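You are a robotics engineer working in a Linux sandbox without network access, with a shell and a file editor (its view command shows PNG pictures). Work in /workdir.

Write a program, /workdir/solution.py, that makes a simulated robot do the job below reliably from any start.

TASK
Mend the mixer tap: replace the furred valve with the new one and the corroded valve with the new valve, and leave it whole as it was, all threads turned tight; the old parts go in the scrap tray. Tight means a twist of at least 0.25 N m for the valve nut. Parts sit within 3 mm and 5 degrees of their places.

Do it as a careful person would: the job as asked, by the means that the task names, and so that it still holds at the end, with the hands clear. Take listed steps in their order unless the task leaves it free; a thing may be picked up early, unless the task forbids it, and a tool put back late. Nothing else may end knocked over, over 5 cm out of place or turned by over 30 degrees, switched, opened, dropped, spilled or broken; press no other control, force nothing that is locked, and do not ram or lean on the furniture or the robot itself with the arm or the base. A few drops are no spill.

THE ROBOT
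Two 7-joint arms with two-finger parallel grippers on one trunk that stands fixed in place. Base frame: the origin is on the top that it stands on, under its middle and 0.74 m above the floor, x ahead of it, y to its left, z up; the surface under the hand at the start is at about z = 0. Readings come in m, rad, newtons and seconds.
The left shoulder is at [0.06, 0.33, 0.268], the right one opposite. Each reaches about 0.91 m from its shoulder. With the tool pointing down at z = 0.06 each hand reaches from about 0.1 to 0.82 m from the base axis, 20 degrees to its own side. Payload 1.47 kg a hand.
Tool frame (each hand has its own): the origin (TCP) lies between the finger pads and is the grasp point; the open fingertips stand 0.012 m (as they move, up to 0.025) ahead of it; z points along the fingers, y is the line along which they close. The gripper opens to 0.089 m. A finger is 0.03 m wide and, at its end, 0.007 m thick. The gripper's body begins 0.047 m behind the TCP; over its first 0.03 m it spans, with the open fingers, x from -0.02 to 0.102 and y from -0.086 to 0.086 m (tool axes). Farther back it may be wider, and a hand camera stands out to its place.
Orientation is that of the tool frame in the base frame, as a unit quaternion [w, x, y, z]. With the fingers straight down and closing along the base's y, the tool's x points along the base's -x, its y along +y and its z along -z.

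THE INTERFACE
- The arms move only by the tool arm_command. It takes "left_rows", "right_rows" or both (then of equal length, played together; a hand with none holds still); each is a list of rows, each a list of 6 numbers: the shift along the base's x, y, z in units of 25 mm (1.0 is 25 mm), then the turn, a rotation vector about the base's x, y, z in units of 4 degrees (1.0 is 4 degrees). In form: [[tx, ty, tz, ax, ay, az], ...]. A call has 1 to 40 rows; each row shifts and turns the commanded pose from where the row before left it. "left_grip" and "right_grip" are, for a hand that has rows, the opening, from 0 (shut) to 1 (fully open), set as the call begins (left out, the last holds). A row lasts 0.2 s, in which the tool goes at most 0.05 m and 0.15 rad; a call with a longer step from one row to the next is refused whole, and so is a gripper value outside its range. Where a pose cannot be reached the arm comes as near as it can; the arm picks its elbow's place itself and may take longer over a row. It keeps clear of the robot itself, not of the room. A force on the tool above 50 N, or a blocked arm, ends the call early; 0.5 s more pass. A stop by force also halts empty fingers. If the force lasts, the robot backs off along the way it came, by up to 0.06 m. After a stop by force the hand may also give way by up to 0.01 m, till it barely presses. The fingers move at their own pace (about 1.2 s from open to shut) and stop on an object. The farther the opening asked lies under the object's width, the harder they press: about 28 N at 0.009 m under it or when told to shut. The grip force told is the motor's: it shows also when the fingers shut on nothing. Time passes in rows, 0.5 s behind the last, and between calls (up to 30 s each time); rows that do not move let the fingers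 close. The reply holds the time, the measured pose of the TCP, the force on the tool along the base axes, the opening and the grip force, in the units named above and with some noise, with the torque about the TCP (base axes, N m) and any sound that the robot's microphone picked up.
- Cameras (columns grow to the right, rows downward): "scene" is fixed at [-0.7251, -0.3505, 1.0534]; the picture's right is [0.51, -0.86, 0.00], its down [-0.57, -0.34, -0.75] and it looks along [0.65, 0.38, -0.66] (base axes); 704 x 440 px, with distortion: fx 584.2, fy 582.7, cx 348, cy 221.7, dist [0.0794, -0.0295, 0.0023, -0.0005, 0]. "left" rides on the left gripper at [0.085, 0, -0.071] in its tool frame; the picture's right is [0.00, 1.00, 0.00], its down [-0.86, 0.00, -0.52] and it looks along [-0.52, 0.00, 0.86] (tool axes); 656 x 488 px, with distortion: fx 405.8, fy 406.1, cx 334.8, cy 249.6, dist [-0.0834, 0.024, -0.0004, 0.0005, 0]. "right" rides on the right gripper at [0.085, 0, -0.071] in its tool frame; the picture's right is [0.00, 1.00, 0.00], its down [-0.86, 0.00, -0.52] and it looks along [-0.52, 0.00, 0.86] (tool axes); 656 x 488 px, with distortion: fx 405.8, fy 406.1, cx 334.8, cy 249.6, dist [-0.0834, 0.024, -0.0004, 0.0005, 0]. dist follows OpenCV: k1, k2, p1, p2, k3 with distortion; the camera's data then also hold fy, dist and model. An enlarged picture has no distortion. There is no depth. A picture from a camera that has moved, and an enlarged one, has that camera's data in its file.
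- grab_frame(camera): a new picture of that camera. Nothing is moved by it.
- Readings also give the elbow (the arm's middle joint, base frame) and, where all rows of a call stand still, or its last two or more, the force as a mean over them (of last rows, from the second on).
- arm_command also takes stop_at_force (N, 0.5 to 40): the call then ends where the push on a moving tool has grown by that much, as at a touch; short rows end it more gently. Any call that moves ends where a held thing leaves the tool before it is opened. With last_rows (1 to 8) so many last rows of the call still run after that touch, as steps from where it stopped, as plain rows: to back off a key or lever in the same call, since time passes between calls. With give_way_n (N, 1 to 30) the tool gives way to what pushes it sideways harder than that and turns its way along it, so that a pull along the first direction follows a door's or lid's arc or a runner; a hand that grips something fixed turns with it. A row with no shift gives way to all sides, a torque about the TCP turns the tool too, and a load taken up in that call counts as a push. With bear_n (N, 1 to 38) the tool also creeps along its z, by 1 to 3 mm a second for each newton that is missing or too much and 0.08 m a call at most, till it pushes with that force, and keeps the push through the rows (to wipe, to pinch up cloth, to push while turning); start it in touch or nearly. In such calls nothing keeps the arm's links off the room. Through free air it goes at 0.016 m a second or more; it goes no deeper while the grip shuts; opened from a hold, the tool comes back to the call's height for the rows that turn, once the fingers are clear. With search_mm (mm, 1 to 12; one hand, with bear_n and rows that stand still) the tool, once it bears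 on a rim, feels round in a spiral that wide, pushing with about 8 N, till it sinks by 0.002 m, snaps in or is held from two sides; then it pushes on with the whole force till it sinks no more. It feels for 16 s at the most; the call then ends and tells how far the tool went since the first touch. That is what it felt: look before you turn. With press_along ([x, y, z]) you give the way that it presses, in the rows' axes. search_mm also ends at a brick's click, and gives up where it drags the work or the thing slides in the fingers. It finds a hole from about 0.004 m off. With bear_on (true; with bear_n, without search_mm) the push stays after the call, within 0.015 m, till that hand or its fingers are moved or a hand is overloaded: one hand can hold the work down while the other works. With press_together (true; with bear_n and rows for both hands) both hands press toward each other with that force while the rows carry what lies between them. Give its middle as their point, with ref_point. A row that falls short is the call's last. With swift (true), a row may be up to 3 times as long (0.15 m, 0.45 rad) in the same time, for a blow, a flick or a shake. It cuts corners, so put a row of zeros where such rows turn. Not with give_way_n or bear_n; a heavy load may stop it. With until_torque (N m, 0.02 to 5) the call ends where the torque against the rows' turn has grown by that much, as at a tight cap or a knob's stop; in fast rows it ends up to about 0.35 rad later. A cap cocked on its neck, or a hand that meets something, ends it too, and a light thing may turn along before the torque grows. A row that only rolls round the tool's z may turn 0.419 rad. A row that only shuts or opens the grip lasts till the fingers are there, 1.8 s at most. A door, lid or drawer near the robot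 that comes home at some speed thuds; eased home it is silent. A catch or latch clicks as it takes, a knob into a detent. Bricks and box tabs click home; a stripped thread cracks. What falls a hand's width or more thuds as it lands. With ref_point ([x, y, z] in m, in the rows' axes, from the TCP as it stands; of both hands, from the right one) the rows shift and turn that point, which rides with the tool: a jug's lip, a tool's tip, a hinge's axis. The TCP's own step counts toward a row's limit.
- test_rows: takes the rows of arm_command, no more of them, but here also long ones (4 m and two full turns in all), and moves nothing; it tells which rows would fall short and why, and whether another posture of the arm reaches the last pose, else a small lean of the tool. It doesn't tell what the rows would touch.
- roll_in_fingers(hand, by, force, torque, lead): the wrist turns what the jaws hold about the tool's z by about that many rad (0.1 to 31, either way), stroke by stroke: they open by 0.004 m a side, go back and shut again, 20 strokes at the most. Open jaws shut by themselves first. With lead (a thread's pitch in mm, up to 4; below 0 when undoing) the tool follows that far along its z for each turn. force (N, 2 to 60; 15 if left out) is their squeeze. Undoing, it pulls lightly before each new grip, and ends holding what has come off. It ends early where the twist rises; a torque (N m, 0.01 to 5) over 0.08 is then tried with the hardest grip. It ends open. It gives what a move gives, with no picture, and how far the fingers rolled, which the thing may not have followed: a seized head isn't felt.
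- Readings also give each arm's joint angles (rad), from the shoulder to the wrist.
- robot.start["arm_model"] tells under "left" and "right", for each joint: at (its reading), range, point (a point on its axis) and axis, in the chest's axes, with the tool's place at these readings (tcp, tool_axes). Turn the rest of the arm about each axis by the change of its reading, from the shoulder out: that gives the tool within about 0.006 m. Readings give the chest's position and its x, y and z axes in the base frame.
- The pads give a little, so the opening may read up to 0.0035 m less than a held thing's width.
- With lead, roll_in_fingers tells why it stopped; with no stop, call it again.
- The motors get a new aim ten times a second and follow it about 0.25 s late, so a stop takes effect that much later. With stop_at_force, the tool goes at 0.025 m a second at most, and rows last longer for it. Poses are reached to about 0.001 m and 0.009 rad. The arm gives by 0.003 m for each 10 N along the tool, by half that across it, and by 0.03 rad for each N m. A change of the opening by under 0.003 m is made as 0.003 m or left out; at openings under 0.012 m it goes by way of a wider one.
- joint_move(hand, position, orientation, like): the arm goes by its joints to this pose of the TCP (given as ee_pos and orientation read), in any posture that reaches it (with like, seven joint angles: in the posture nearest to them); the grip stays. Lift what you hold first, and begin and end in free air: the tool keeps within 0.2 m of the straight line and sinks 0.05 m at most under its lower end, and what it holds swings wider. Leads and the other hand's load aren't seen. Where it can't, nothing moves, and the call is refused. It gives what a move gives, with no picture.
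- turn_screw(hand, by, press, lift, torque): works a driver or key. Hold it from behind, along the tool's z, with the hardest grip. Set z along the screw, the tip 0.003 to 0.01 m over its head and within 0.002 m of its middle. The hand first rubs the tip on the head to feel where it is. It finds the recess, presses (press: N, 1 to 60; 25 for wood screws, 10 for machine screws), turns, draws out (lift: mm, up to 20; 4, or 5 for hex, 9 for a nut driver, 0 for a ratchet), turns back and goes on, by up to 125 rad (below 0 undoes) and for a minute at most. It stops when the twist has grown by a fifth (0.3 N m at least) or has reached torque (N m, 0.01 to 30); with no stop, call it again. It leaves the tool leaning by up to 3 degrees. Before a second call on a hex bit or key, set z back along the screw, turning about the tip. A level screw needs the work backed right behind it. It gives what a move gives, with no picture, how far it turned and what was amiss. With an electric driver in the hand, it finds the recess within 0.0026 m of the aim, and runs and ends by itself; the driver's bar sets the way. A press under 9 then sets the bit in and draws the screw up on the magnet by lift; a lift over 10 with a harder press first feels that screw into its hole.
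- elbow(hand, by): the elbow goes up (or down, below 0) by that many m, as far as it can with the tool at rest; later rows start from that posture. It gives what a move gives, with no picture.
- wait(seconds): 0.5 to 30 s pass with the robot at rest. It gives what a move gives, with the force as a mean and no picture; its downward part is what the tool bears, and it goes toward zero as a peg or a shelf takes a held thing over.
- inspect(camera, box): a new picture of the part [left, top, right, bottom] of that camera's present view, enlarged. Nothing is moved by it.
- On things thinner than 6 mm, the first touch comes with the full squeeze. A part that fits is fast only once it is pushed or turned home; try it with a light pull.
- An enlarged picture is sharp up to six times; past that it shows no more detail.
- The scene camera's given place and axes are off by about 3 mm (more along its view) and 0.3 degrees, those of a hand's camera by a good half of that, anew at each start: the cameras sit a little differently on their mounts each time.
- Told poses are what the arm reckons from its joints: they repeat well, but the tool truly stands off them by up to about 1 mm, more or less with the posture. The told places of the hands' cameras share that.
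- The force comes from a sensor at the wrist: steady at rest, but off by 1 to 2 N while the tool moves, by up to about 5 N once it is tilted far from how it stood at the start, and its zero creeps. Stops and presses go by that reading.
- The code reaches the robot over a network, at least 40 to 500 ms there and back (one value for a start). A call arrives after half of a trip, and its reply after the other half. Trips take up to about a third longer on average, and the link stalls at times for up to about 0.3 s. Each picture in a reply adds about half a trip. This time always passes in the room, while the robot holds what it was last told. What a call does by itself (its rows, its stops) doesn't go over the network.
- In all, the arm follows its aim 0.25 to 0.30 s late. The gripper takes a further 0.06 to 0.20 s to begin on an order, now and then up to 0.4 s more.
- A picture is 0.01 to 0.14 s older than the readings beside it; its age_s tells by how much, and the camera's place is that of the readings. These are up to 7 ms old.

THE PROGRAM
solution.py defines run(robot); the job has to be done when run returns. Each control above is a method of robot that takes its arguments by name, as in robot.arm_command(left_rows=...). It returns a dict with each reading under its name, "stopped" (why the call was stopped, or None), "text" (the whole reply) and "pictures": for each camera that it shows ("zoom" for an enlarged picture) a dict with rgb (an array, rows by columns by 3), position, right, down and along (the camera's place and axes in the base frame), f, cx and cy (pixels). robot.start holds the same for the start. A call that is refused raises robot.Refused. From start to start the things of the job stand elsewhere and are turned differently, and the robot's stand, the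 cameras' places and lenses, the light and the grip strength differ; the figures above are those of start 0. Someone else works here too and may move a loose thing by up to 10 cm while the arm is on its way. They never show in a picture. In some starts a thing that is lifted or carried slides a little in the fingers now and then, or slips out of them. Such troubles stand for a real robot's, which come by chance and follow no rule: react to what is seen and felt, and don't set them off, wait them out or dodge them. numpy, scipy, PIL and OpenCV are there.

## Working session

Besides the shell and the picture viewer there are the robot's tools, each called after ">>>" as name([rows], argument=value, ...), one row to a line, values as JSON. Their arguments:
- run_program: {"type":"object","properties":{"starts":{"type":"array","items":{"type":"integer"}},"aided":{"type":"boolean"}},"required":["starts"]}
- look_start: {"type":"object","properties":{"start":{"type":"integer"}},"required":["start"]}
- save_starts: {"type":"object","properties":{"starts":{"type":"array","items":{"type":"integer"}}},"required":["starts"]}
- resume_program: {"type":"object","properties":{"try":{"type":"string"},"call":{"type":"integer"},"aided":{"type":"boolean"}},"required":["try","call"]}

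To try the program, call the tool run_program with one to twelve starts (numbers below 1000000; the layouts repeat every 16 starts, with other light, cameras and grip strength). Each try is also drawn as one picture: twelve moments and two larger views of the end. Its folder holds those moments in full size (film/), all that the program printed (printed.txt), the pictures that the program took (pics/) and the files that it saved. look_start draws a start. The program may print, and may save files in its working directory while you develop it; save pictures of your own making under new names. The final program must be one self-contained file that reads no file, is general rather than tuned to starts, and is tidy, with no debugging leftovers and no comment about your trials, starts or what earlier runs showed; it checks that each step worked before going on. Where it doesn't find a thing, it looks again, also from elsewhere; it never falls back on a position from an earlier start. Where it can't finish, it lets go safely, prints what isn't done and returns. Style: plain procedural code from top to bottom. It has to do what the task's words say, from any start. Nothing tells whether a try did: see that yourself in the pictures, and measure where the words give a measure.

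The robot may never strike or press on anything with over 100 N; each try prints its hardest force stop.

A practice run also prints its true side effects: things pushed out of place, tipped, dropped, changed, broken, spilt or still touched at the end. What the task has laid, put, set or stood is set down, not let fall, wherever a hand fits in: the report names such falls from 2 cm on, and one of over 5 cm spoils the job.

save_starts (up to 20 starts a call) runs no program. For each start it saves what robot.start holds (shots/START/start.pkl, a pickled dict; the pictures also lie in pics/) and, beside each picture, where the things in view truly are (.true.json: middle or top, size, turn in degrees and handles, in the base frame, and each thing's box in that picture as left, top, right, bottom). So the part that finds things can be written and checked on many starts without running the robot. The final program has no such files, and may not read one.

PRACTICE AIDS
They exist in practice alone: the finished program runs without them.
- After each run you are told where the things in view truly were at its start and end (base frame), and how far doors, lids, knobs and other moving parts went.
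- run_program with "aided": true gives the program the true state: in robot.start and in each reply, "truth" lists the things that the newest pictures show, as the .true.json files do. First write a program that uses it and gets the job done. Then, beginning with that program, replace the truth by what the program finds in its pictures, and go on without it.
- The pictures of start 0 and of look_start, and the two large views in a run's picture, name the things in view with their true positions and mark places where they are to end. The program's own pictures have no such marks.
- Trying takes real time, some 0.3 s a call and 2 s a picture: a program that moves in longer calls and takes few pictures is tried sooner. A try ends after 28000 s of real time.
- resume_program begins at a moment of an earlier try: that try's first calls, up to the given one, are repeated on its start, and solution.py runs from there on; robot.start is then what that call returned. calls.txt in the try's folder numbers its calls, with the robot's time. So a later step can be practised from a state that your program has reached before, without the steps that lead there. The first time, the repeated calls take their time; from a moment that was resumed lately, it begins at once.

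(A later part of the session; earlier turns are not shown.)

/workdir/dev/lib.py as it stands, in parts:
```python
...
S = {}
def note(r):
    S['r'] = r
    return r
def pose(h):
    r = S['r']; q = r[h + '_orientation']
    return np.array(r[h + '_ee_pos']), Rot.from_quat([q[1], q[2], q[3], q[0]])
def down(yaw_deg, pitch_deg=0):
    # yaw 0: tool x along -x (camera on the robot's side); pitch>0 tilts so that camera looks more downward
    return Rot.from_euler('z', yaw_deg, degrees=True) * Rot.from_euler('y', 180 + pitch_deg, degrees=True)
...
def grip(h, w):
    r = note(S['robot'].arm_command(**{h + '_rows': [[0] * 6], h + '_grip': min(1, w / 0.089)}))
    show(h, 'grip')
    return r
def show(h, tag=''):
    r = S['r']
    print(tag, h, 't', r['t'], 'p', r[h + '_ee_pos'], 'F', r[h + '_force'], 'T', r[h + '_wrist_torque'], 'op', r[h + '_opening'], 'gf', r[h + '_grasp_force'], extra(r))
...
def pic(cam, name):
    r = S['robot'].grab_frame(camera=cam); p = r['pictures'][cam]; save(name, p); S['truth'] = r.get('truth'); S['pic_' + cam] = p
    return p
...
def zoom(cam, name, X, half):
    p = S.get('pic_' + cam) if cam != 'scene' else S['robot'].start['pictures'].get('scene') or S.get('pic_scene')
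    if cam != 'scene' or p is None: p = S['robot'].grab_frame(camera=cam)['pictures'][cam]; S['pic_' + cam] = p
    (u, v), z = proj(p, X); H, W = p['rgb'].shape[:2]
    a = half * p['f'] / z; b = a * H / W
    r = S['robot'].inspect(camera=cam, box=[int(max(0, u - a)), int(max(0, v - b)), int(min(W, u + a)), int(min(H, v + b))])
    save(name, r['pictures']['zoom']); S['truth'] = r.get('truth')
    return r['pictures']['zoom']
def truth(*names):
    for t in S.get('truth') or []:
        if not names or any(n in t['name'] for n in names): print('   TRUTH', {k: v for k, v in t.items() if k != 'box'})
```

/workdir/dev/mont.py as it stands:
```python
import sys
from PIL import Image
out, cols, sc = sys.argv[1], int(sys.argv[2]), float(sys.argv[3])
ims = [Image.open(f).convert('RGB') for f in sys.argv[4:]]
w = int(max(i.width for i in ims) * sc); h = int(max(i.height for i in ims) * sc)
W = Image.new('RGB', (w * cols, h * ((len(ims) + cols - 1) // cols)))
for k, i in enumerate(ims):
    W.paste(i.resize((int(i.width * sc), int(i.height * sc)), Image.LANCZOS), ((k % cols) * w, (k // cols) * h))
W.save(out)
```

>>> resume_program(try="007_start12", call=139, aided=true)

```text
start 12: the program crashed; ended at 296 s after 31 calls; force stops 0; side effects: none; picture: runs/008_start12/film.png
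truly, at the start (base frame, m): new valve middle [0.117, 0.006, 0.033], turned -113.0 degrees; tap shroud middle [0.255, 0.09, 0.117], turned -90.0 degrees; new valve middle [0.13, 0.19, 0.033], turned -138.0 degrees; tap shroud middle [0.255, -0.09, 0.117], turned -90.0 degrees; hot tap head middle [0.255, 0.09, 0.15], turned -90.0 degrees; cold tap head middle [0.255, -0.09, 0.15], turned -90.0 degrees; tap scrap top [0.223, -0.298, 0.004], turned -99.0 degrees; mixer tap leaflet middle [0.549, -0.311, 0.133], turned -93.0 degrees; valve block middle [0.255, 0.28, 0.008], turned -90.0 degrees
truly, at the end (base frame, m): new valve middle [0.117, 0.006, 0.033], turned -113.0 degrees; tap shroud middle [0.32, 0.323, 0.015], turned -83.0 degrees; tap shroud middle [0.255, -0.09, 0.117], turned -90.0 degrees; valve nut middle [0.38, 0.14, 0.008], turned -90.0 degrees; hot tap head middle [0.38, 0.219, 0.016], turned -90.0 degrees; cold tap head middle [0.255, -0.09, 0.15], turned -90.0 degrees; furred valve middle [0.255, 0.09, 0.121], turned -90.0 degrees; tap scrap top [0.223, -0.298, 0.004], turned -99.0 degrees; valve block middle [0.255, 0.28, 0.008], turned -90.0 degrees; scrap tray middle [0.223, -0.298, 0.014], turned -99.0 degrees; mixer tap leaflet middle [0.549, -0.311, 0.133], turned -93.0 degrees
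.1983] F [0.2, -0.1, -0.5] T [0.02, 0.04, 0.01] op 0.0 gf 22.2 left hand out of reach, approached as far as the arm can: row 1 (row 1: the arm would meet the robot's body; short by 0.026 m and 0.0 rad)
go left t 291.1 p [0.2814, 0.101, 0.1983] F [0.2, 0.0, -0.4] T [0.01, 0.04, 0.01] op 0.0 gf 22.9 left hand out of reach, approached as far as the arm can: row 1 (row 1: the arm would meet the robot's body; short by 0.026 m and 0.0 rad)
go left t 292.0 p [0.2814, 0.101, 0.1983] F [0.0, 0.0, 0.0] T [0.01, 0.01, 0.0] op 0.0 gf 22.3 left hand out of reach, approached as far as the arm can: row 1 (row 1: the arm would meet the robot's body; short by 0.025 m and 0.0 rad)
go left t 292.8 p [0.2814, 0.101, 0.1983] F [0.2, -0.1, -0.4] T [0.02, 0.04, 0.01] op 0.0 gf 22.5 left hand out of reach, approached as far as the arm can: row 1 (row 1: the arm would meet the robot's body; short by 0.029 m and 0.0 rad)
   TRUTH {'name': 'furred valve', 'centre': [0.255, 0.09, 0.121], 'size': [0.024, 0.024, 0.066], 'yaw': -90.0, 'tilt': 0, 'foot_top_z': [0.088, 0.154]}
go left t 294.6 p [0.2814, 0.101, 0.1983] F [0.1, -0.2, -0.4] T [0.04, 0.02, 0.01] op 0.0 gf 23.4 left hand out of reach, approached as far as the arm can: row 1 (row 1: the arm would meet the robot's body; short by 0.038 m and 0.0 rad)
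   joints [-0.63, -1.299, 1.033, 2.491, 0.977, 1.658, 3.058] [-0.1361, 0.131, 0.373]
go left t 295.5 p [0.2814, 0.101, 0.1983] F [0.1, 0.0, -0.2] T [0.01, 0.03, 0.0] op 0.0 gf 22.8 left hand out of reach, approached as far as the arm can: row 1 (row 1: the arm would meet the robot's body; short by 0.037 m and 0.0 rad)
   joints [-0.63, -1.299, 1.033, 2.491, 0.977, 1.658, 3.058] [-0.1361, 0.131, 0.373]
Traceback (most recent call last):
  File "solution.py", line 79, in run
    zoom('left', 'tray', [0.223, -0.298, 0.01], 0.1)
    ~~~~^^^^^^^^^^^^^^^^^^^^^^^^^^^^^^^^^^^^^^^^^^^^
  File "solution.py", line 52, in zoom
    r = S['robot'].inspect(camera=cam, box=[int(max(0, u - a)), int(max(0, v - b)), int(min(W, u + a)), int(min(H, v + b))])
Refused: -177 is not a number from 0 to 656
```

```bash
cd /workdir/runs/008_start12; cat printed.txt | cut -c1-220 | head -24; tail -1 calls.txt; python3 ../../dev/mont.py ../../dev/m.png 3 0.7 nutdown.png oldgrip.png bore.png bore2.png tray.png bore3.png
```

```text
   joints [-0.588, -1.358, 0.937, 2.447, 0.939, 1.775, 3.058] [-0.1488, 0.1399, 0.3599]
go left t 273.6 p [0.3807, 0.1406, 0.1894] F [0.3, -0.2, -0.4] T [0.03, 0.05, 0.01] op 0.0384 gf 27.1 
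   joints [-0.981, -1.122, 1.171, 2.356, 0.984, 1.511, 2.871] [-0.042, 0.0912, 0.413]
go left t 275.2 p [0.3793, 0.1394, 0.0403] F [-0.2, 0.2, -0.5] T [-0.03, -0.03, 0.01] op 0.0384 gf 27.0 
go left t 276.7 p [0.3798, 0.1404, 0.0268] F [-0.1, -0.1, -0.3] T [-0.01, 0.03, 0.0] op 0.0384 gf 27.7 stopped in row 1 (left hand): the force on the tool changed by as much as was asked; the commanded pose now lies on t
grip left t 278.1 p [0.3798, 0.1404, 0.0268] F [0.2, -0.1, -0.3] T [0.03, 0.04, 0.01] op 0.0597 gf 0.1 
go left t 279.2 p [0.3795, 0.1401, 0.1] F [0.1, -0.1, -0.3] T [0.02, 0.02, 0.01] op 0.0597 gf 0.1 
   TRUTH {'name': 'valve nut', 'centre': [0.38, 0.14, 0.008], 'size': [0.038, 0.038, 0.016], 'yaw': -90.0, 'tilt': 0, 'foot_top_z': [0.0, 0.016]}
go left t 281.0 p [0.3808, 0.1397, 0.2009] F [0.1, 0.3, 0.2] T [-0.04, 0.0, 0.01] op 0.0597 gf 0.1 
go left t 282.4 p [0.2822, 0.101, 0.1994] F [0.2, 0.0, -0.1] T [0.0, 0.04, 0.0] op 0.0308 gf 0.1 left hand out of reach, approached as far as the arm can: row 4 (row 4: the arm would meet the robot's body; short by 0.03 
go left t 283.2 p [0.2814, 0.1009, 0.1983] F [-0.1, 0.1, -0.2] T [-0.01, 0.01, 0.01] op 0.0308 gf 0.0 left hand out of reach, approached as far as the arm can: row 1 (row 1: the arm would meet the robot's body; short by 
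   joints [-0.63, -1.299, 1.033, 2.491, 0.977, 1.658, 3.058] [-0.1361, 0.131, 0.373]
grip left t 284.7 p [0.2814, 0.101, 0.1983] F [0.1, 0.0, -0.3] T [0.02, 0.02, 0.01] op 0.0 gf 22.8 
go left t 286.0 p [0.2814, 0.101, 0.1983] F [0.0, 0.1, -0.3] T [-0.01, 0.01, 0.01] op 0.0 gf 22.3 left hand out of reach, approached as far as the arm can: row 1 (row 1: the arm would meet the robot's body; short by 0.03
go left t 286.9 p [0.2814, 0.101, 0.1983] F [0.1, 0.0, -0.2] T [0.02, 0.02, 0.01] op 0.0 gf 22.7 left hand out of reach, approached as far as the arm can: row 1 (row 1: the arm would meet the robot's body; short by 0.03 
go left t 287.7 p [0.2814, 0.101, 0.1983] F [0.1, 0.2, -0.4] T [-0.02, 0.03, 0.01] op 0.0 gf 22.6 left hand out of reach, approached as far as the arm can: row 1 (row 1: the arm would meet the robot's body; short by 0.02
go left t 288.6 p [0.2814, 0.101, 0.1983] F [0.1, 0.2, -0.4] T [-0.02, 0.02, 0.01] op 0.0 gf 23.4 left hand out of reach, approached as far as the arm can: row 1 (row 1: the arm would meet the robot's body; short by 0.02
go left t 289.4 p [0.2814, 0.101, 0.1983] F [0.1, 0.0, -0.3] T [0.01, 0.02, 0.01] op 0.0 gf 23.0 left hand out of reach, approached as far as the arm can: row 1 (row 1: the arm would meet the robot's body; short by 0.027
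go left t 290.3 p [0.2814, 0.101, 0.1983] F [0.2, -0.1, -0.5] T [0.02, 0.04, 0.01] op 0.0 gf 22.2 left hand out of reach, approached as far as the arm can: row 1 (row 1: the arm would meet the robot's body; short by 0.02
go left t 291.1 p [0.2814, 0.101, 0.1983] F [0.2, 0.0, -0.4] T [0.01, 0.04, 0.01] op 0.0 gf 22.9 left hand out of reach, approached as far as the arm can: row 1 (row 1: the arm would meet the robot's body; short by 0.026
go left t 292.0 p [0.2814, 0.101, 0.1983] F [0.0, 0.0, 0.0] T [0.01, 0.01, 0.0] op 0.0 gf 22.3 left hand out of reach, approached as far as the arm can: row 1 (row 1: the arm would meet the robot's body; short by 0.025 m
go left t 292.8 p [0.2814, 0.101, 0.1983] F [0.2, -0.1, -0.4] T [0.02, 0.04, 0.01] op 0.0 gf 22.5 left hand out of reach, approached as far as the arm can: row 1 (row 1: the arm would meet the robot's body; short by 0.02
   TRUTH {'name': 'furred valve', 'centre': [0.255, 0.09, 0.121], 'size': [0.024, 0.024, 0.066], 'yaw': -90.0, 'tilt': 0, 'foot_top_z': [0.088, 0.154]}
go left t 294.6 p [0.2814, 0.101, 0.1983] F [0.1, -0.2, -0.4] T [0.04, 0.02, 0.01] op 0.0 gf 23.4 left hand out of reach, approached as far as the arm can: row 1 (row 1: the arm would meet the robot's body; short by 0.03
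169 295.6 s grab_frameTraceback (most recent call last):
  File "/workdir/runs/008_start12/../../dev/mont.py", line 4, in <module>
    ims = [Image.open(f).convert('RGB') for f in sys.argv[4:]]
           ~~~~~~~~~~^^^
    fp = builtins.open(filename, "rb")
FileNotFoundError: [Errno 2] No such file or directory: 'tray.png'
```

View /workdir/dev/m.png

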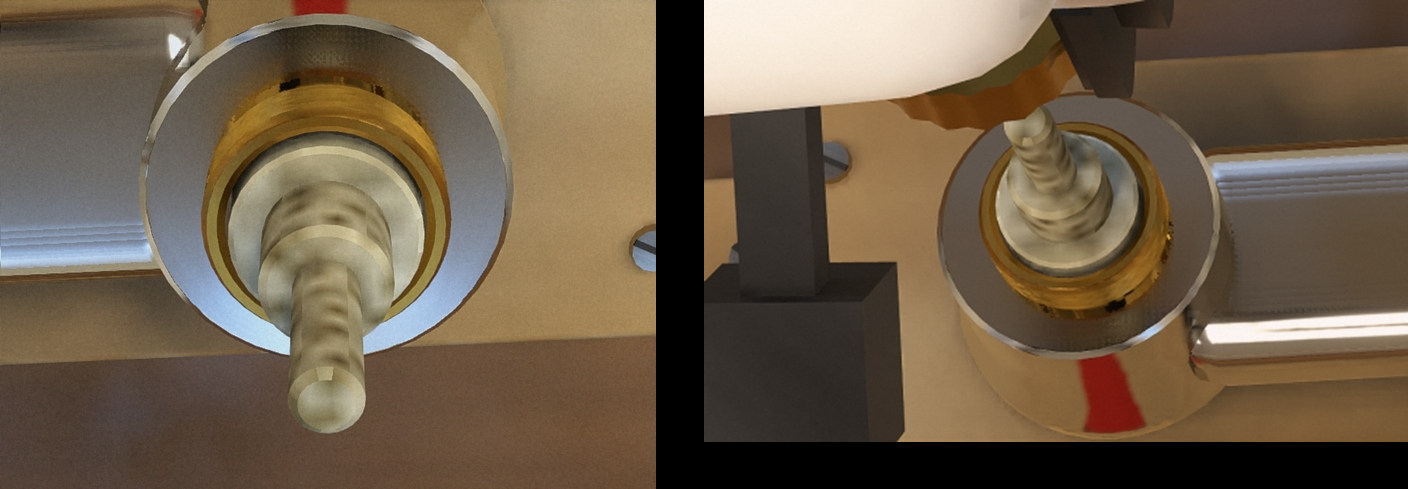

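```bash
cd /workdir; cat > dev/kin0.py <<'EOF'
import numpy as np, pickle
from scipy.spatial.transform import Rotation as Rot
np.set_printoptions(precision=4, suppress=True, linewidth=150)
def fk(m, q):
    R = np.eye(3); t = np.zeros(3); P = []; A = []
    for i in range(7):
        p = R @ np.array(m['point'][i]) + t; a = R @ np.array(m['axis'][i]); a /= np.linalg.norm(a)
        P.append(p); A.append(a)
        Q = Rot.from_rotvec(a * (q[i] - m['at'][i])).as_matrix()
        R = Q @ R; t = Q @ (t - p) + p
    return np.array(P), np.array(A), R @ np.array(m['tcp']) + t, R @ np.array(m['tool_axes']).T
for s in (0, 12):
  d = pickle.load(open(f'/workdir/shots/{s}/start.pkl', 'rb'))
  for h in ('left', 'right'):
    P, A, p, R = fk(d['arm_model'][h], np.zeros(7))
    print(s, h); print(np.c_[P, A]); print(p, R.T.ravel())
for s in range(16):
  d = pickle.load(open(f'/workdir/shots/{s}/start.pkl', 'rb'))
  print(s, d['left_ee_pos'], d['left_joint angles'], d['right_ee_pos'], d['right_joint angles'], [(p['rgb'].shape[:2], p['f']) for p in d['pictures'].values()][1])
EOF
python3 dev/kin0.py
```

```text
0 left
[[ 0.06    0.33    0.      0.      0.     -1.    ]
 [ 0.06    0.33    0.      0.0001  1.      0.    ]
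 [ 0.0601  0.33    0.293  -0.0001  0.     -1.    ]
 [ 0.1125  0.33    0.293   0.0001  1.      0.    ]
 [ 0.035   0.33    0.6354 -0.0001  0.     -1.    ]
 [ 0.035   0.33    0.6354  0.0001  1.      0.0001]
 [-0.041   0.33    0.7324  0.      0.0001 -1.    ]]
[-0.0409  0.33    0.8822] [-1.      0.0001 -0.     -0.0001 -1.     -0.0001 -0.     -0.0001  1.    ]
0 right
[[ 0.06   -0.33    0.      0.      0.      1.    ]
 [ 0.06   -0.33    0.      0.      1.      0.    ]
 [ 0.06   -0.33    0.293   0.      0.      1.    ]
 [ 0.1125 -0.3301  0.2931  0.0001  1.      0.    ]
 [ 0.035  -0.33    0.6355 -0.0001 -0.0001  1.    ]
 [ 0.035  -0.33    0.6355  0.0002  1.     -0.    ]
 [-0.0411 -0.33    0.7326 -0.      0.      1.    ]]
[-0.0412 -0.33    0.8823] [-1.      0.0002 -0.     -0.0002 -1.      0.     -0.      0.      1.    ]
12 left
[[ 0.06    0.33    0.      0.      0.     -1.    ]
 [ 0.06    0.33    0.      0.0001  1.      0.    ]
 [ 0.0601  0.33    0.2931 -0.0001  0.0001 -1.    ]
 [ 0.1125  0.33    0.293   0.0001  1.     -0.    ]
 [ 0.035   0.33    0.6355  0.      0.     -1.    ]
 [ 0.035   0.33    0.6355  0.0001  1.      0.    ]
 [-0.041   0.33    0.7325  0.     -0.     -1.    ]]
[-0.0409  0.33    0.8823] [-1.      0.0001 -0.     -0.0001 -1.      0.     -0.      0.      1.    ]
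12 right
[[ 0.06   -0.33    0.      0.      0.      1.    ]
 [ 0.06   -0.33    0.     -0.      1.      0.    ]
 [ 0.06   -0.33    0.293  -0.0001  0.0001  1.    ]
 [ 0.1125 -0.33    0.293   0.      1.      0.    ]
 [ 0.0349 -0.33    0.6356  0.     -0.      1.    ]
 [ 0.0349 -0.33    0.6356  0.0001  1.      0.0001]
 [-0.041  -0.33    0.7325  0.0001 -0.0001  1.    ]]
[-0.041  -0.33    0.8823] [-1.      0.0001  0.0001 -0.0001 -1.     -0.0001  0.0001 -0.0001  1.    ]
0 [0.3768, 0.4087, 0.3822] [-0.922, -0.574, 0.463, 2.053, 0.244, 1.613, 2.627] [0.3148, 0.0612, 0.4402] [0.894, 0.038, 0.103, 1.381, -0.003, 1.721, -2.143] ((488, 656), 405.8)
1 [0.3194, -0.0249, 0.3842] [0.466, -0.127, 0.433, 1.717, 0.052, 1.539, -2.246] [0.1863, -0.7101, 0.4457] [-1.161, -0.187, -0.075, 1.611, -0.014, 1.717, 1.906] ((488, 656), 405.8)
2 [0.3844, 0.0743, 0.3546] [0.766, -0.218, -0.086, 1.908, -0.019, 1.452, -2.457] [0.3276, -0.2144, 0.4481] [1.206, -0.635, -0.452, 1.876, -0.272, 1.84, -2.382] ((488, 656), 405.8)
3 [0.375, 0.1164, 0.3779] [0.782, -0.319, -0.148, 1.932, -0.049, 1.529, -2.496] [0.3415, -0.1916, 0.4281] [1.211, -0.585, -0.469, 1.913, -0.257, 1.754, -2.379] ((488, 656), 405.8)
4 [0.3865, 0.2544, 0.3517] [1.285, -0.717, -0.703, 2.115, -0.442, 1.611, -2.445] [0.3826, -0.0845, 0.4416] [0.646, -0.176, 0.005, 1.613, 0.0, 1.705, -2.491] ((488, 656), 405.8)
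5 [0.3906, 0.0282, 0.3304] [0.466, -0.112, 0.257, 1.866, 0.03, 1.382, -2.426] [0.3546, -0.2969, 0.3814] [1.306, -0.897, -0.648, 2.093, -0.506, 1.799, -2.407] ((488, 656), 405.8)
6 [0.3809, 0.0906, 0.4021] [0.775, -0.236, -0.112, 1.785, -0.026, 1.59, -2.475] [0.3128, -0.2358, 0.4324] [1.114, -0.717, -0.407, 1.981, -0.271, 1.827, -2.412] ((488, 656), 405.8)
7 [0.3145, -0.0593, 0.436] [0.869, 0.026, 0.126, 1.408, -0.003, 1.707, -2.149] [0.376, -0.5184, 0.368] [-1.026, -0.398, 0.379, 1.998, 0.145, 1.515, 2.457] ((488, 656), 405.8)
8 [0.3888, 0.0482, 0.3297] [0.651, -0.157, 0.054, 1.918, 0.009, 1.381, -2.44] [0.3307, -0.2098, 0.3938] [1.114, -0.67, -0.431, 2.077, -0.262, 1.684, -2.4] ((488, 656), 405.8)
9 [0.3682, 0.2813, 0.3695] [1.126, -0.742, -0.606, 2.115, -0.4, 1.665, -2.527] [0.4553, -0.0816, 0.3752] [0.487, -0.028, 0.073, 1.649, 0.002, 1.517, -2.583] ((488, 656), 405.8)
10 [0.2996, 0.442, 0.3919] [-0.922, -0.73, 0.279, 2.152, 0.187, 1.696, 2.456] [0.3195, 0.0222, 0.442] [0.826, -0.065, 0.105, 1.494, 0.007, 1.712, -2.211] ((488, 656), 405.8)
11 [0.4623, 0.0172, 0.3649] [0.55, 0.124, 0.12, 1.499, -0.014, 1.52, -2.47] [0.3625, -0.2875, 0.3538] [1.271, -0.871, -0.674, 2.168, -0.503, 1.703, -2.419] ((488, 656), 405.8)
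12 [0.3694, 0.13, 0.3998] [1.101, -0.379, -0.401, 1.887, -0.145, 1.606, -2.421] [0.3488, -0.1782, 0.4246] [1.215, -0.539, -0.476, 1.899, -0.241, 1.728, -2.381] ((488, 656), 405.8)
13 [0.3576, 0.1573, 0.4253] [0.838, -0.407, -0.223, 1.857, -0.089, 1.684, -2.52] [0.3562, -0.1621, 0.3658] [1.086, -0.511, -0.414, 2.075, -0.199, 1.541, -2.416] ((488, 656), 405.8)
14 [0.2073, 0.7023, 0.3791] [-1.576, -0.265, 0.318, 1.868, 0.082, 1.525, 1.871] [0.391, -0.0166, 0.4092] [0.674, -0.038, 0.082, 1.562, 0.002, 1.616, -2.386] ((488, 656), 405.8)
15 [0.3592, 0.1554, 0.3955] [1.211, -0.49, -0.485, 1.957, -0.222, 1.627, -2.377] [0.3664, -0.1374, 0.3763] [1.014, -0.408, -0.346, 1.986, -0.134, 1.541, -2.443] ((488, 656), 405.8)
```

```bash
cd /workdir; cat >> dev/lib.py <<'EOF'
PTS = np.array([[0, 0, 0], [0, 0, 0], [0, 0, .293], [.0525, 0, .293], [-.025, 0, .6355], [-.025, 0, .6355], [-.101, 0, .7325], [-.101, 0, .8823]])
def fk(h, q):
    s = -1 if h == 'left' else 1
    R = np.eye(3); p = np.array([0.06, -0.33 * s, 0.268]); P = []; A = []
    for i in range(7):
        c, n = np.cos(q[i]), np.sin(q[i])
        if i % 2: A.append(R[:, 1].copy()); R = R @ np.array([[c, 0, n], [0, 1, 0], [-n, 0, c]])
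        else: n *= s; A.append(s * R[:, 2]); R = R @ np.array([[c, -n, 0], [n, c, 0], [0, 0, 1]])
        P.append(p); p = p + R @ (PTS[i + 1] - PTS[i])
    return np.array(P), np.array(A), p, R @ np.diag([-1, -1, 1])
def ik(h, p, R):
    s = -1 if h == 'left' else 1
    R = R.as_matrix(); az = np.arctan2(p[1] + 0.33 * s, p[0] - 0.06)
    q = np.array([az * s, -0.2, 0, 2.2, 0, np.pi - 2.0, 0])
    q[6] = -s * np.arctan2(np.sin(np.arctan2(R[1, 0], R[0, 0]) - az), np.cos(np.arctan2(R[1, 0], R[0, 0]) - az))
    for it in range(60):
        P, A, t, Q = fk(h, q)
        e = np.r_[p - t, 0.3 * Rot.from_matrix(R @ Q.T).as_rotvec(), -0.3 * q[2]]
        J = np.vstack([np.cross(A, t - P).T, 0.3 * A.T, [0, 0, 0.3, 0, 0, 0, 0]])
        q = q + np.clip(np.linalg.solve(J.T @ J + 1e-4 * np.eye(7), J.T @ e), -.3, .3)
        if np.abs(e).max() < 1e-5: break
    return q, np.abs(e).max()
def jmove(h, p, R):
    q, e = ik(h, np.array(p), R); x = R.as_quat()
    r = note(S['robot'].joint_move(hand=h, position=list(map(float, p)), orientation=[x[3], x[0], x[1], x[2]], like=q.tolist()))
    show(h, 'jmove'); print('   wanted', q.round(2), e); J(h)
    S['cmd' + h] = (np.array(p, float), R)
    return r
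def J(h): print('   joints', S['r'][h + '_joint angles'], S['r'][h + '_elbow'])
def goc(h, p, R=None, grip=None, step=0.04, quiet=False, **kw):
    p0, R0 = S.get('cmd' + h) or pose(h)
    if R is None: R = R0
    d = np.array(p) - p0; a = (R * R0.inv()).as_rotvec()
    n = max(1, int(np.ceil(max(np.linalg.norm(d) / step, np.linalg.norm(a) / 0.12))))
    a = {h + '_rows': [list(d / n / 0.025) + list(np.degrees(a) / n / 4)] * n}
    if grip is not None: a[h + '_grip'] = grip
    r = note(S['robot'].arm_command(**a, **kw))
    S['cmd' + h] = (np.array(p, float), R)
    if r['stopped']: S['cmd' + h] = (pose(h)[0], R)
    if not quiet:
        show(h, 'goc'); print('      err mm', ((pose(h)[0] - p) * 1000).round(1), 'deg', np.degrees((pose(h)[1] * R.inv()).as_rotvec()).round(2))
    return r
EOF
cat > dev/e8.py <<'EOF'
import os
def run(robot):
    print(os.getcwd(), os.path.exists('/workdir/runs/008_start12/calls.txt'), 'arm_model' in robot.start)
    S['robot'] = robot; note(robot.start); note(robot.wait(seconds=0.5)); J('left')
    print(fk('left', S['r']['left_joint angles'])[2], pose('left')[0])
    Y = down(90)
    jmove('left', [0.33, 0.12, 0.25], Y)
    goc('left', [0.255, 0.09, 0.2], Y, grip=0.35); J('left')
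    goc('left', [0.255, 0.09, 0.142]); J('left')
    grip('left', 0.0)
    zoom('left', 'oldgrip', [0.255, 0.09, 0.13], 0.04)
    for i in range(8):
        r = goc('left', [0.255, 0.09, 0.142 + 0.002 * (i + 1)])
    goc('left', [0.255, 0.09, 0.25])
    zoom('left', 'bore', [0.255, 0.09, 0.11], 0.04); truth('furred')
    zoom('scene', 'bore2', [0.255, 0.09, 0.15], 0.1)
    goc('left', [0.28, -0.20, 0.28]); J('left')
    goc('left', [0.223, -0.298, 0.25]); J('left')
    zoom('left', 'tray', [0.223, -0.298, 0.01], 0.1)
    zoom('scene', 'bore3', [0.255, 0.09, 0.11], 0.06)
EOF
cat dev/lib.py dev/e8.py > solution.py; sed -n 146,152p runs/008_start12/calls.txt
```

```text
146 279.3 s grab_frame
147 279.4 s inspect
148 281.0 s arm_command
149 282.4 s arm_command
150 283.2 s arm_command
151 284.7 s arm_command
152 284.8 s grab_frame
```

>>> resume_program(try="008_start12", call=148, aided=true)

```text
start 12: the program ran to its end; ended at 305 s after 25 calls; force stops 0; side effects: tap worn hot is still touched; picture: runs/009_start12/film.png
truly, at the start (base frame, m): new valve middle [0.117, 0.006, 0.033], turned -113.0 degrees; tap shroud middle [0.255, 0.09, 0.117], turned -90.0 degrees; new valve middle [0.13, 0.19, 0.033], turned -138.0 degrees; tap shroud middle [0.255, -0.09, 0.117], turned -90.0 degrees; hot tap head middle [0.255, 0.09, 0.15], turned -90.0 degrees; cold tap head middle [0.255, -0.09, 0.15], turned -90.0 degrees; tap scrap top [0.223, -0.298, 0.004], turned -99.0 degrees; mixer tap leaflet middle [0.549, -0.311, 0.133], turned -93.0 degrees; valve block middle [0.255, 0.28, 0.008], turned -90.0 degrees
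truly, at the end (base frame, m): new valve middle [0.117, 0.006, 0.033], turned -113.0 degrees; new valve middle [0.13, 0.19, 0.033], turned -138.0 degrees; tap shroud middle [0.255, -0.09, 0.117], turned -90.0 degrees; hot tap head middle [0.38, 0.219, 0.016], turned -90.0 degrees; cold tap head middle [0.255, -0.09, 0.15], turned -90.0 degrees; furred valve middle [0.238, -0.273, 0.238], turned -90.0 degrees; tap scrap top [0.223, -0.298, 0.004], turned -99.0 degrees; scrap tray middle [0.223, -0.298, 0.014], turned -99.0 degrees; mixer tap leaflet middle [0.549, -0.311, 0.133], turned -93.0 degrees
2546, 0.0898, 0.142] F [-0.2, 0.2, 0.2] T [-0.02, -0.02, 0.01] op 0.0308 gf 0.1 
      err mm [-0.4 -0.2  0. ] deg [ 0.24 -0.08  0.32]
   joints [0.721, -0.438, 0.175, 2.721, 0.093, 0.857, -0.747] [-0.0041, 0.374, 0.5549]
grip left t 290.9 p [0.2555, 0.0897, 0.1416] F [-0.1, 0.2, 0.0] T [-0.02, -0.02, 0.01] op 0.016 gf 28.0 
goc left t 292.3 p [0.2555, 0.0898, 0.1437] F [0.0, 0.0, -0.4] T [0.01, 0.01, 0.01] op 0.016 gf 27.9 
      err mm [ 0.5 -0.2 -0.3] deg [ 0.24 -0.08  0.16]
goc left t 293.1 p [0.2557, 0.0898, 0.1459] F [-0.1, -0.1, -0.7] T [0.03, 0.0, 0.0] op 0.016 gf 28.3 
      err mm [ 0.7 -0.2 -0.1] deg [ 0.24 -0.08  0.16]
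goc left t 294.0 p [0.2556, 0.0895, 0.1475] F [0.0, 0.2, -0.5] T [-0.03, 0.01, 0.0] op 0.016 gf 27.7 
      err mm [ 0.6 -0.5 -0.5] deg [ 0.24 -0.08  0.16]
goc left t 294.8 p [0.2553, 0.09, 0.1497] F [0.2, 0.1, -0.9] T [0.0, 0.05, 0.0] op 0.016 gf 27.9 
      err mm [ 0.3  0.  -0.3] deg [ 0.24 -0.08  0.16]
goc left t 295.6 p [0.2552, 0.0898, 0.1522] F [-0.2, 0.0, -0.6] T [0.02, -0.02, 0.01] op 0.016 gf 27.8 
      err mm [ 0.2 -0.2  0.2] deg [ 0.24 -0.08  0.16]
goc left t 296.5 p [0.2555, 0.0899, 0.1541] F [0.0, 0.0, -0.7] T [0.01, 0.01, 0.01] op 0.016 gf 27.5 
      err mm [ 0.5 -0.1  0.1] deg [ 0.24 -0.08  0.16]
goc left t 297.4 p [0.2557, 0.0897, 0.1559] F [-0.2, 0.0, -0.8] T [0.0, -0.03, 0.0] op 0.016 gf 27.6 
      err mm [ 0.7 -0.3 -0.1] deg [ 0.24 -0.08  0.16]
goc left t 298.2 p [0.2556, 0.0898, 0.1577] F [-0.2, -0.3, -0.7] T [0.05, -0.02, 0.0] op 0.016 gf 27.5 
      err mm [ 0.6 -0.2 -0.3] deg [ 0.24 -0.08  0.16]
goc left t 299.4 p [0.255, 0.0905, 0.2501] F [-0.3, 0.2, -0.5] T [-0.02, -0.05, 0.0] op 0.016 gf 27.4 
      err mm [0.  0.5 0.1] deg [-0.08  0.08  0.16]
   TRUTH {'name': 'furred valve', 'centre': [0.255, 0.09, 0.229], 'size': [0.024, 0.024, 0.066], 'yaw': -90.0, 'tilt': 1, 'foot_top_z': [0.196, 0.263]}
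goc left t 302.7 p [0.2805, -0.2006, 0.2804] F [0.1, 0.1, -0.7] T [-0.01, 0.02, 0.0] op 0.016 gf 28.1 
      err mm [ 0.5 -0.6  0.4] deg [-0.08  0.08  0.16]
   joints [0.864, 0.361, 0.394, 1.45, -0.138, 1.356, -0.304] [0.1419, 0.2041, 0.5251]
goc left t 304.1 p [0.238, -0.2733, 0.2584] F [0.1, -0.2, -0.7] T [0.03, 0.03, 0.0] op 0.016 gf 27.7 left hand out of reach, approached as far as the arm can: row 3 (row 3: the arm would meet the other arm; short by 0.031 m and 0.0 rad)
      err mm [15.  24.7  8.4] deg [-0.08  0.08  0.16]
   joints [1.028, 0.599, 0.4, 1.168, -0.223, 1.415, -0.169] [0.1479, 0.1441, 0.4829]
```

```bash
cd /workdir/runs/009_start12; cat printed.txt | cut -c1-200 | head -28; tail -1 calls.txt; python3 ../../dev/mont.py ../../dev/m.png 3 0.7 ../008_start12/nutdown.png oldgrip.png bore.png bore2.png tray.png bore3.png
```

```text
/workdir/runs/009_start12 True True
   joints [-0.935, -1.018, 1.154, 2.339, 0.897, 1.461, 2.927] [-0.0428, 0.1099, 0.4399]
[0.38032327 0.13933183 0.20029275] [0.3807 0.1396 0.2003]
jmove left t 287.2 p [0.3298, 0.1194, 0.2499] F [0.0, 0.1, -0.2] T [-0.01, 0.01, 0.01] op 0.0597 gf 0.1 
   wanted [ 0.66 -0.45  0.    2.41 -0.    1.18 -0.91] 2.1606916078553695e-07
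   joints [0.639, -0.45, 0.024, 2.409, 0.007, 1.182, -0.911] [-0.005, 0.377, 0.5548]
goc left t 288.4 p [0.2547, 0.0897, 0.1997] F [-0.2, 0.2, -0.2] T [-0.02, -0.02, 0.0] op 0.0308 gf 0.1 
      err mm [-0.3 -0.3 -0.3] deg [ 0.16 -0.32  0.16]
   joints [0.721, -0.538, 0.159, 2.615, 0.086, 1.061, -0.75] [-0.0251, 0.3931, 0.546]
goc left t 289.5 p [0.2546, 0.0898, 0.142] F [-0.2, 0.2, 0.2] T [-0.02, -0.02, 0.01] op 0.0308 gf 0.1 
      err mm [-0.4 -0.2  0. ] deg [ 0.24 -0.08  0.32]
   joints [0.721, -0.438, 0.175, 2.721, 0.093, 0.857, -0.747] [-0.0041, 0.374, 0.5549]
grip left t 290.9 p [0.2555, 0.0897, 0.1416] F [-0.1, 0.2, 0.0] T [-0.02, -0.02, 0.01] op 0.016 gf 28.0 
goc left t 292.3 p [0.2555, 0.0898, 0.1437] F [0.0, 0.0, -0.4] T [0.01, 0.01, 0.01] op 0.016 gf 27.9 
      err mm [ 0.5 -0.2 -0.3] deg [ 0.24 -0.08  0.16]
goc left t 293.1 p [0.2557, 0.0898, 0.1459] F [-0.1, -0.1, -0.7] T [0.03, 0.0, 0.0] op 0.016 gf 28.3 
      err mm [ 0.7 -0.2 -0.1] deg [ 0.24 -0.08  0.16]
goc left t 294.0 p [0.2556, 0.0895, 0.1475] F [0.0, 0.2, -0.5] T [-0.03, 0.01, 0.0] op 0.016 gf 27.7 
      err mm [ 0.6 -0.5 -0.5] deg [ 0.24 -0.08  0.16]
goc left t 294.8 p [0.2553, 0.09, 0.1497] F [0.2, 0.1, -0.9] T [0.0, 0.05, 0.0] op 0.016 gf 27.9 
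      err mm [ 0.3  0.  -0.3] deg [ 0.24 -0.08  0.16]
goc left t 295.6 p [0.2552, 0.0898, 0.1522] F [-0.2, 0.0, -0.6] T [0.02, -0.02, 0.01] op 0.016 gf 27.8 
      err mm [ 0.2 -0.2  0.2] deg [ 0.24 -0.08  0.16]
goc left t 296.5 p [0.2555, 0.0899, 0.1541] F [0.0, 0.0, -0.7] T [0.01, 0.01, 0.01] op 0.016 gf 27.5 
      err mm [ 0.5 -0.1  0.1] deg [ 0.24 -0.08  0.16]
goc left t 297.4 p [0.2557, 0.0897, 0.1559] F [-0.2, 0.0, -0.8] T [0.0, -0.03, 0.0] op 0.016 gf 27.6 
      err mm [ 0.7 -0.3 -0.1] deg [ 0.24 -0.08  0.16]
goc left t 298.2 p [0.2556, 0.0898, 0.1577] F [-0.2, -0.3, -0.7] T [0.05, -0.02, 0.0] op 0.016 gf 27.5 
173 304.7 s inspect
```

View /workdir/dev/m.png

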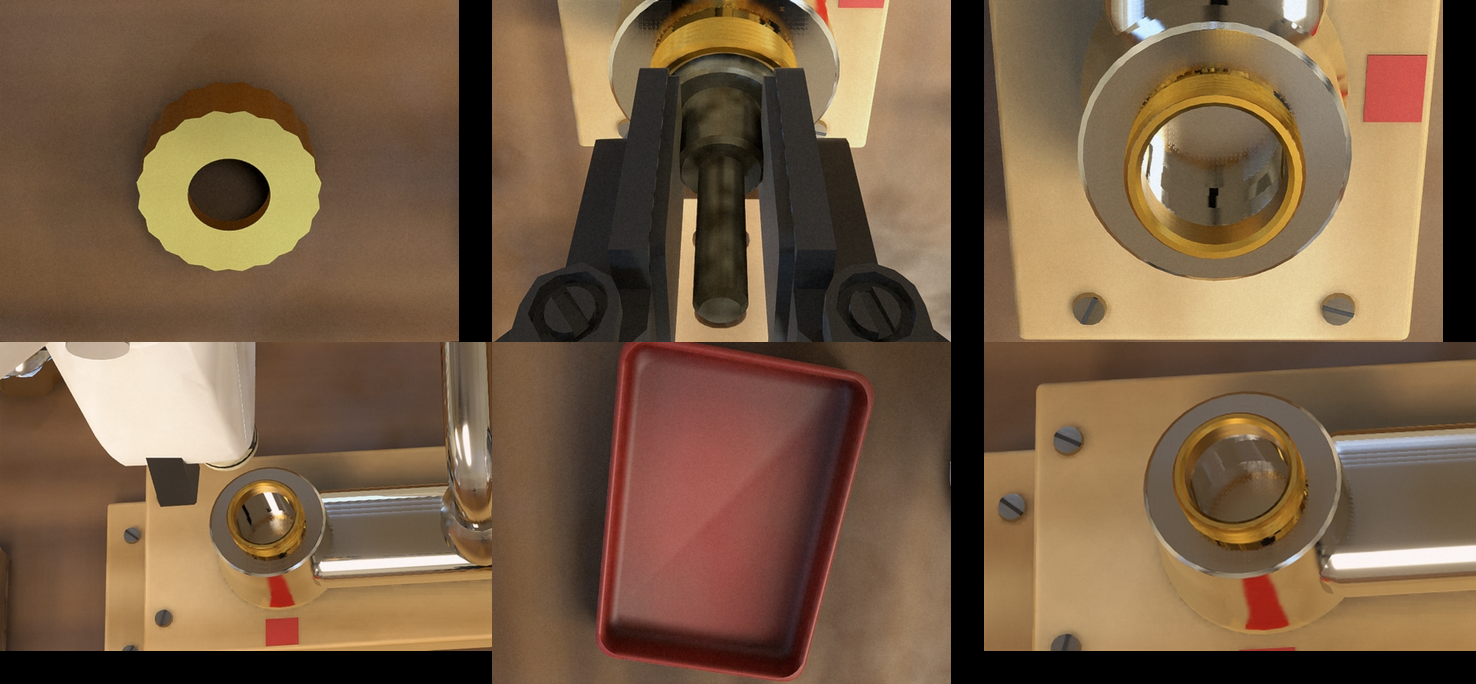

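```bash
cd /workdir; cat > dev/e9.py <<'EOF'
def run(robot):
    S['robot'] = robot; note(robot.start); note(robot.wait(seconds=0.5))
    Y = down(90)
    S['cmdleft'] = (pose('left')[0], Y)
    goc('left', [0.28, -0.20, 0.28], quiet=True)
    jmove('right', [0.33, -0.55, 0.42], down(140))
    goc('left', [0.223, -0.298, 0.2], quiet=True)
    goc('left', [0.223, -0.298, 0.07]); J('left')
    goc('left', [0.223, -0.298, 0.05], stop_at_force=2)
    grip('left', 0.04)
    goc('left', [0.223, -0.298, 0.15], quiet=True)
    zoom('left', 'intray', [0.223, -0.298, 0.03], 0.06); truth('furred')
    goc('left', [0.26, -0.2, 0.3], quiet=True)
    goc('left', [0.26, 0.1, 0.3], quiet=True)
    jmove('left', [0.28, 0.22, 0.35], down(180))
    goc('left', [0.34, 0.33, 0.42], down(200), quiet=True)
    jmove('right', [0.3, -0.1, 0.32], down(180))
    goc('right', [0.16, 0.0, 0.3], quiet=True)
    pic('right', 'over1')
    goc('right', [0.13, 0.0, 0.14]); J('right')
    zoom('right', 'newv', [0.117, 0.006, 0.033], 0.05)
    pic('right', 'over2')
    goc('right', [0.117, 0.006, 0.1], grip=0.4)
    goc('right', [0.117, 0.006, 0.054]); J('right')
EOF
cat dev/lib.py dev/e9.py > solution.py
```

```text
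(no output)
```

>>> resume_program(try="009_start12", call=173, aided=true)

```text
start 12: the program ran to its end; ended at 338 s after 23 calls; force stops 0; side effects: none; picture: runs/010_start12/film.png
truly, at the start (base frame, m): new valve middle [0.117, 0.006, 0.033], turned -113.0 degrees; tap shroud middle [0.255, 0.09, 0.117], turned -90.0 degrees; new valve middle [0.13, 0.19, 0.033], turned -138.0 degrees; tap shroud middle [0.255, -0.09, 0.117], turned -90.0 degrees; hot tap head middle [0.255, 0.09, 0.15], turned -90.0 degrees; cold tap head middle [0.255, -0.09, 0.15], turned -90.0 degrees; tap scrap top [0.223, -0.298, 0.004], turned -99.0 degrees; mixer tap leaflet middle [0.549, -0.311, 0.133], turned -93.0 degrees; valve block middle [0.255, 0.28, 0.008], turned -90.0 degrees
truly, at the end (base frame, m): new valve middle [0.117, 0.006, 0.033], turned -113.0 degrees; tap shroud middle [0.32, 0.323, 0.015], turned -83.0 degrees; new valve middle [0.13, 0.19, 0.033], turned -138.0 degrees; valve nut middle [0.38, 0.14, 0.008], turned -90.0 degrees; hot tap head middle [0.38, 0.219, 0.016], turned -90.0 degrees; cold tap head middle [0.255, -0.09, 0.15], turned -90.0 degrees; furred valve middle [0.222, -0.298, 0.037], turned -90.0 degrees; tap scrap top [0.223, -0.298, 0.004], turned -99.0 degrees; valve block middle [0.255, 0.28, 0.008], turned -90.0 degrees; scrap tray middle [0.223, -0.298, 0.014], turned -99.0 degrees
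jmove right t 311.0 p [0.3301, -0.5503, 0.4204] F [0.1, -0.3, 0.3] T [0.05, 0.03, 0.01] op 0.0889 gf 0.1 
   wanted [-0.68 -0.39  0.    1.87  0.    1.66  0.01] 3.566069377403114e-06
   joints [-0.663, -0.386, -0.014, 1.866, -0.009, 1.662, 0.019] [0.0111, -0.293, 0.5589]
goc left t 315.5 p [0.2223, -0.2977, 0.0693] F [0.0, 0.3, -0.8] T [-0.04, 0.0, 0.0] op 0.016 gf 28.3 
      err mm [-0.7  0.3 -0.7] deg [-0.    0.16  0.16]
   joints [1.084, 0.81, 0.332, 1.367, -0.279, 1.012, -0.099] [0.16, 0.1039, 0.434]
goc left t 317.0 p [0.2224, -0.2976, 0.0576] F [0.0, 0.0, 0.4] T [-0.02, 0.01, 0.0] op 0.016 gf 27.4 stopped in row 1 (left hand): the force on the tool changed by as much as was asked; the commanded pose now lies on the row's line, as far along as the tool got
      err mm [-0.6  0.4  7.6] deg [-0.08  0.08  0.16]
grip left t 318.4 p [0.2225, -0.2976, 0.0576] F [0.0, 0.2, 0.0] T [-0.01, 0.02, 0.0] op 0.0395 gf 0.1 
   TRUTH {'name': 'furred valve', 'centre': [0.222, -0.298, 0.037], 'size': [0.024, 0.024, 0.066], 'yaw': -90.0, 'tilt': 0, 'foot_top_z': [0.004, 0.07]}
jmove left t 326.5 p [0.2804, 0.2202, 0.3499] F [0.0, -0.1, -0.3] T [0.02, 0.01, 0.0] op 0.0395 gf 0.0 
   wanted [ 0.46 -0.79  0.    2.34  0.    1.59  0.46] 5.448188227452633e-06
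   joints [0.443, -0.792, 0.01, 2.34, 0.009, 1.588, 0.452] [-0.0951, 0.403, 0.5111]
jmove right t 330.4 p [0.2995, -0.0999, 0.3202] F [0.2, -0.4, 0.1] T [0.05, 0.03, 0.01] op 0.0889 gf 0.0 
   wanted [ 0.76 -0.5  -0.    2.25  0.    1.4   0.76] 1.0320715451705986e-06
   joints [0.78, -0.497, -0.01, 2.243, -0.007, 1.4, 0.775] [-0.0061, -0.396, 0.5509]
goc right t 334.0 p [0.1296, -0.0005, 0.14] F [0.0, -0.2, 0.6] T [0.02, 0.02, 0.01] op 0.0889 gf 0.0 
      err mm [-0.4 -0.5  0. ] deg [-0.11 -0.    0.11]
   joints [0.942, -0.351, 0.422, 2.635, 0.188, 0.84, 1.215] [0.0099, -0.3621, 0.5601]
goc right t 336.4 p [0.1168, 0.0059, 0.1002] F [0.1, 0.0, 0.2] T [0.01, 0.02, 0.01] op 0.0361 gf 0.2 
      err mm [-0.2 -0.1  0.2] deg [-0.11 -0.    0.  ]
goc right t 337.5 p [0.117, 0.0061, 0.0538] F [0.2, -0.4, 0.2] T [0.06, 0.03, 0.01] op 0.0361 gf 0.1 
      err mm [ 0.   0.1 -0.2] deg [-0.11 -0.    0.  ]
   joints [0.897, -0.077, 0.518, 2.707, 0.079, 0.506, 1.346] [0.0539, -0.2958, 0.5641]
```

```bash
cd /workdir/runs/010_start12; tail -1 calls.txt; python3 ../../dev/mont.py ../../dev/m.png 2 0.8 intray.png over1.png newv.png over2.png
cd /workdir; cat > dev/e10.py <<'EOF'
def run(robot):
    S['robot'] = robot; note(robot.start); note(robot.wait(seconds=0.5))
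    h = 'right'
    S['cmd' + h] = (np.array([0.117, 0.006, 0.054]), down(180))
    grip(h, 0.0)
    goc(h, [0.125, 0.006, 0.23], quiet=True)
    zoom(h, 'inhand', [0.125, 0.006, 0.22], 0.04)
    goc(h, [0.17, 0.09, 0.23], quiet=True)
    goc(h, [0.255, 0.09, 0.23]); J(h)
    zoom(h, 'bore', [0.255, 0.09, 0.11], 0.04); truth('new')
    goc(h, [0.255, 0.09, 0.174])
    zoom(h, 'bore2', [0.255, 0.09, 0.11], 0.04); truth('new')
    goc(h, [0.255, 0.09, 0.135], stop_at_force=5, step=0.004)
    zoom(h, 'bore3', [0.255, 0.09, 0.11], 0.04); truth('new')
EOF
cat dev/lib.py dev/e10.py > solution.py
```

```text
196 337.5 s arm_command
```

View /workdir/dev/m.png

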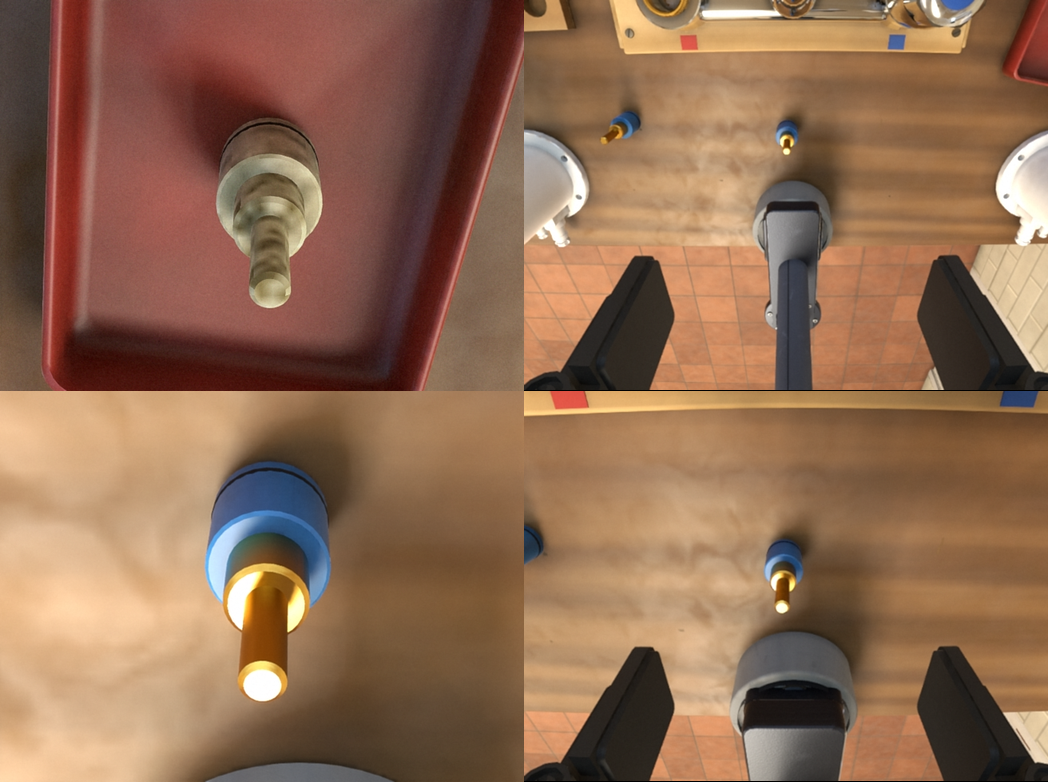

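>>> resume_program(try="010_start12", call=196, aided=true)

```text
start 12: the program ran to its end; ended at 350 s after 15 calls; force stops 0; side effects: tap valve hot is still touched; picture: runs/011_start12/film.png
truly, at the start (base frame, m): new valve middle [0.117, 0.006, 0.033], turned -113.0 degrees; tap shroud middle [0.255, 0.09, 0.117], turned -90.0 degrees; new valve middle [0.13, 0.19, 0.033], turned -138.0 degrees; tap shroud middle [0.255, -0.09, 0.117], turned -90.0 degrees; hot tap head middle [0.255, 0.09, 0.15], turned -90.0 degrees; cold tap head middle [0.255, -0.09, 0.15], turned -90.0 degrees; tap scrap top [0.223, -0.298, 0.004], turned -99.0 degrees; mixer tap leaflet middle [0.549, -0.311, 0.133], turned -93.0 degrees; valve block middle [0.255, 0.28, 0.008], turned -90.0 degrees
truly, at the end (base frame, m): new valve middle [0.255, 0.09, 0.121], turned -113.0 degrees; tap shroud middle [0.32, 0.323, 0.015], turned -83.0 degrees; new valve middle [0.13, 0.19, 0.033], turned -138.0 degrees; tap shroud middle [0.255, -0.09, 0.117], turned -90.0 degrees; hot tap head middle [0.38, 0.219, 0.016], turned -90.0 degrees; cold tap head middle [0.255, -0.09, 0.15], turned -90.0 degrees; furred valve middle [0.222, -0.298, 0.037], turned -90.0 degrees; tap scrap top [0.223, -0.298, 0.004], turned -99.0 degrees; valve block middle [0.255, 0.28, 0.008], turned -90.0 degrees; scrap tray middle [0.223, -0.298, 0.014], turned -99.0 degrees
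grip right t 340.0 p [0.117, 0.006, 0.0539] F [0.4, -0.6, 0.0] T [0.08, 0.06, 0.01] op 0.016 gf 27.9 
goc right t 344.8 p [0.2553, 0.0899, 0.23] F [0.4, -0.2, -0.3] T [0.04, 0.05, 0.01] op 0.016 gf 27.8 
      err mm [ 0.3 -0.1  0. ] deg [-0.11 -0.    0.  ]
   joints [0.789, -0.021, 0.346, 2.058, 0.007, 1.105, 1.131] [0.0779, -0.287, 0.5618]
   TRUTH {'name': 'new valve', 'centre': [0.255, 0.09, 0.209], 'size': [0.024, 0.024, 0.066], 'yaw': -113.0, 'tilt': 0, 'foot_top_z': [0.176, 0.242]}
   TRUTH {'name': 'new valve', 'centre': [0.13, 0.19, 0.033], 'size': [0.024, 0.024, 0.066], 'yaw': -138.0, 'tilt': 0, 'foot_top_z': [0.0, 0.066]}
goc right t 346.5 p [0.2544, 0.0898, 0.1739] F [0.3, -0.1, -0.2] T [0.01, 0.07, 0.01] op 0.016 gf 27.9 
      err mm [-0.6 -0.2 -0.1] deg [-0.   -0.11  0.  ]
   TRUTH {'name': 'new valve', 'centre': [0.255, 0.09, 0.152], 'size': [0.024, 0.024, 0.066], 'yaw': -113.0, 'tilt': 0, 'foot_top_z': [0.119, 0.185]}
   TRUTH {'name': 'new valve', 'centre': [0.13, 0.19, 0.033], 'size': [0.024, 0.024, 0.066], 'yaw': -138.0, 'tilt': 0, 'foot_top_z': [0.0, 0.066]}
goc right t 349.7 p [0.2548, 0.0904, 0.1422] F [0.0, -0.5, 1.2] T [0.01, 0.02, 0.0] op 0.016 gf 28.1 stopped in row 10 (right hand): the force on the tool changed by as much as was asked; the commanded pose now lies on the row's line, as far along as the tool got
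      err mm [-0.2  0.4  7.2] deg [-0.11 -0.    0.  ]
   TRUTH {'name': 'new valve', 'centre': [0.255, 0.09, 0.121], 'size': [0.024, 0.024, 0.066], 'yaw': -113.0, 'tilt': 0, 'foot_top_z': [0.088, 0.154]}
   TRUTH {'name': 'new valve', 'centre': [0.13, 0.19, 0.033], 'size': [0.024, 0.024, 0.066], 'yaw': -138.0, 'tilt': 0, 'foot_top_z': [0.0, 0.066]}
```

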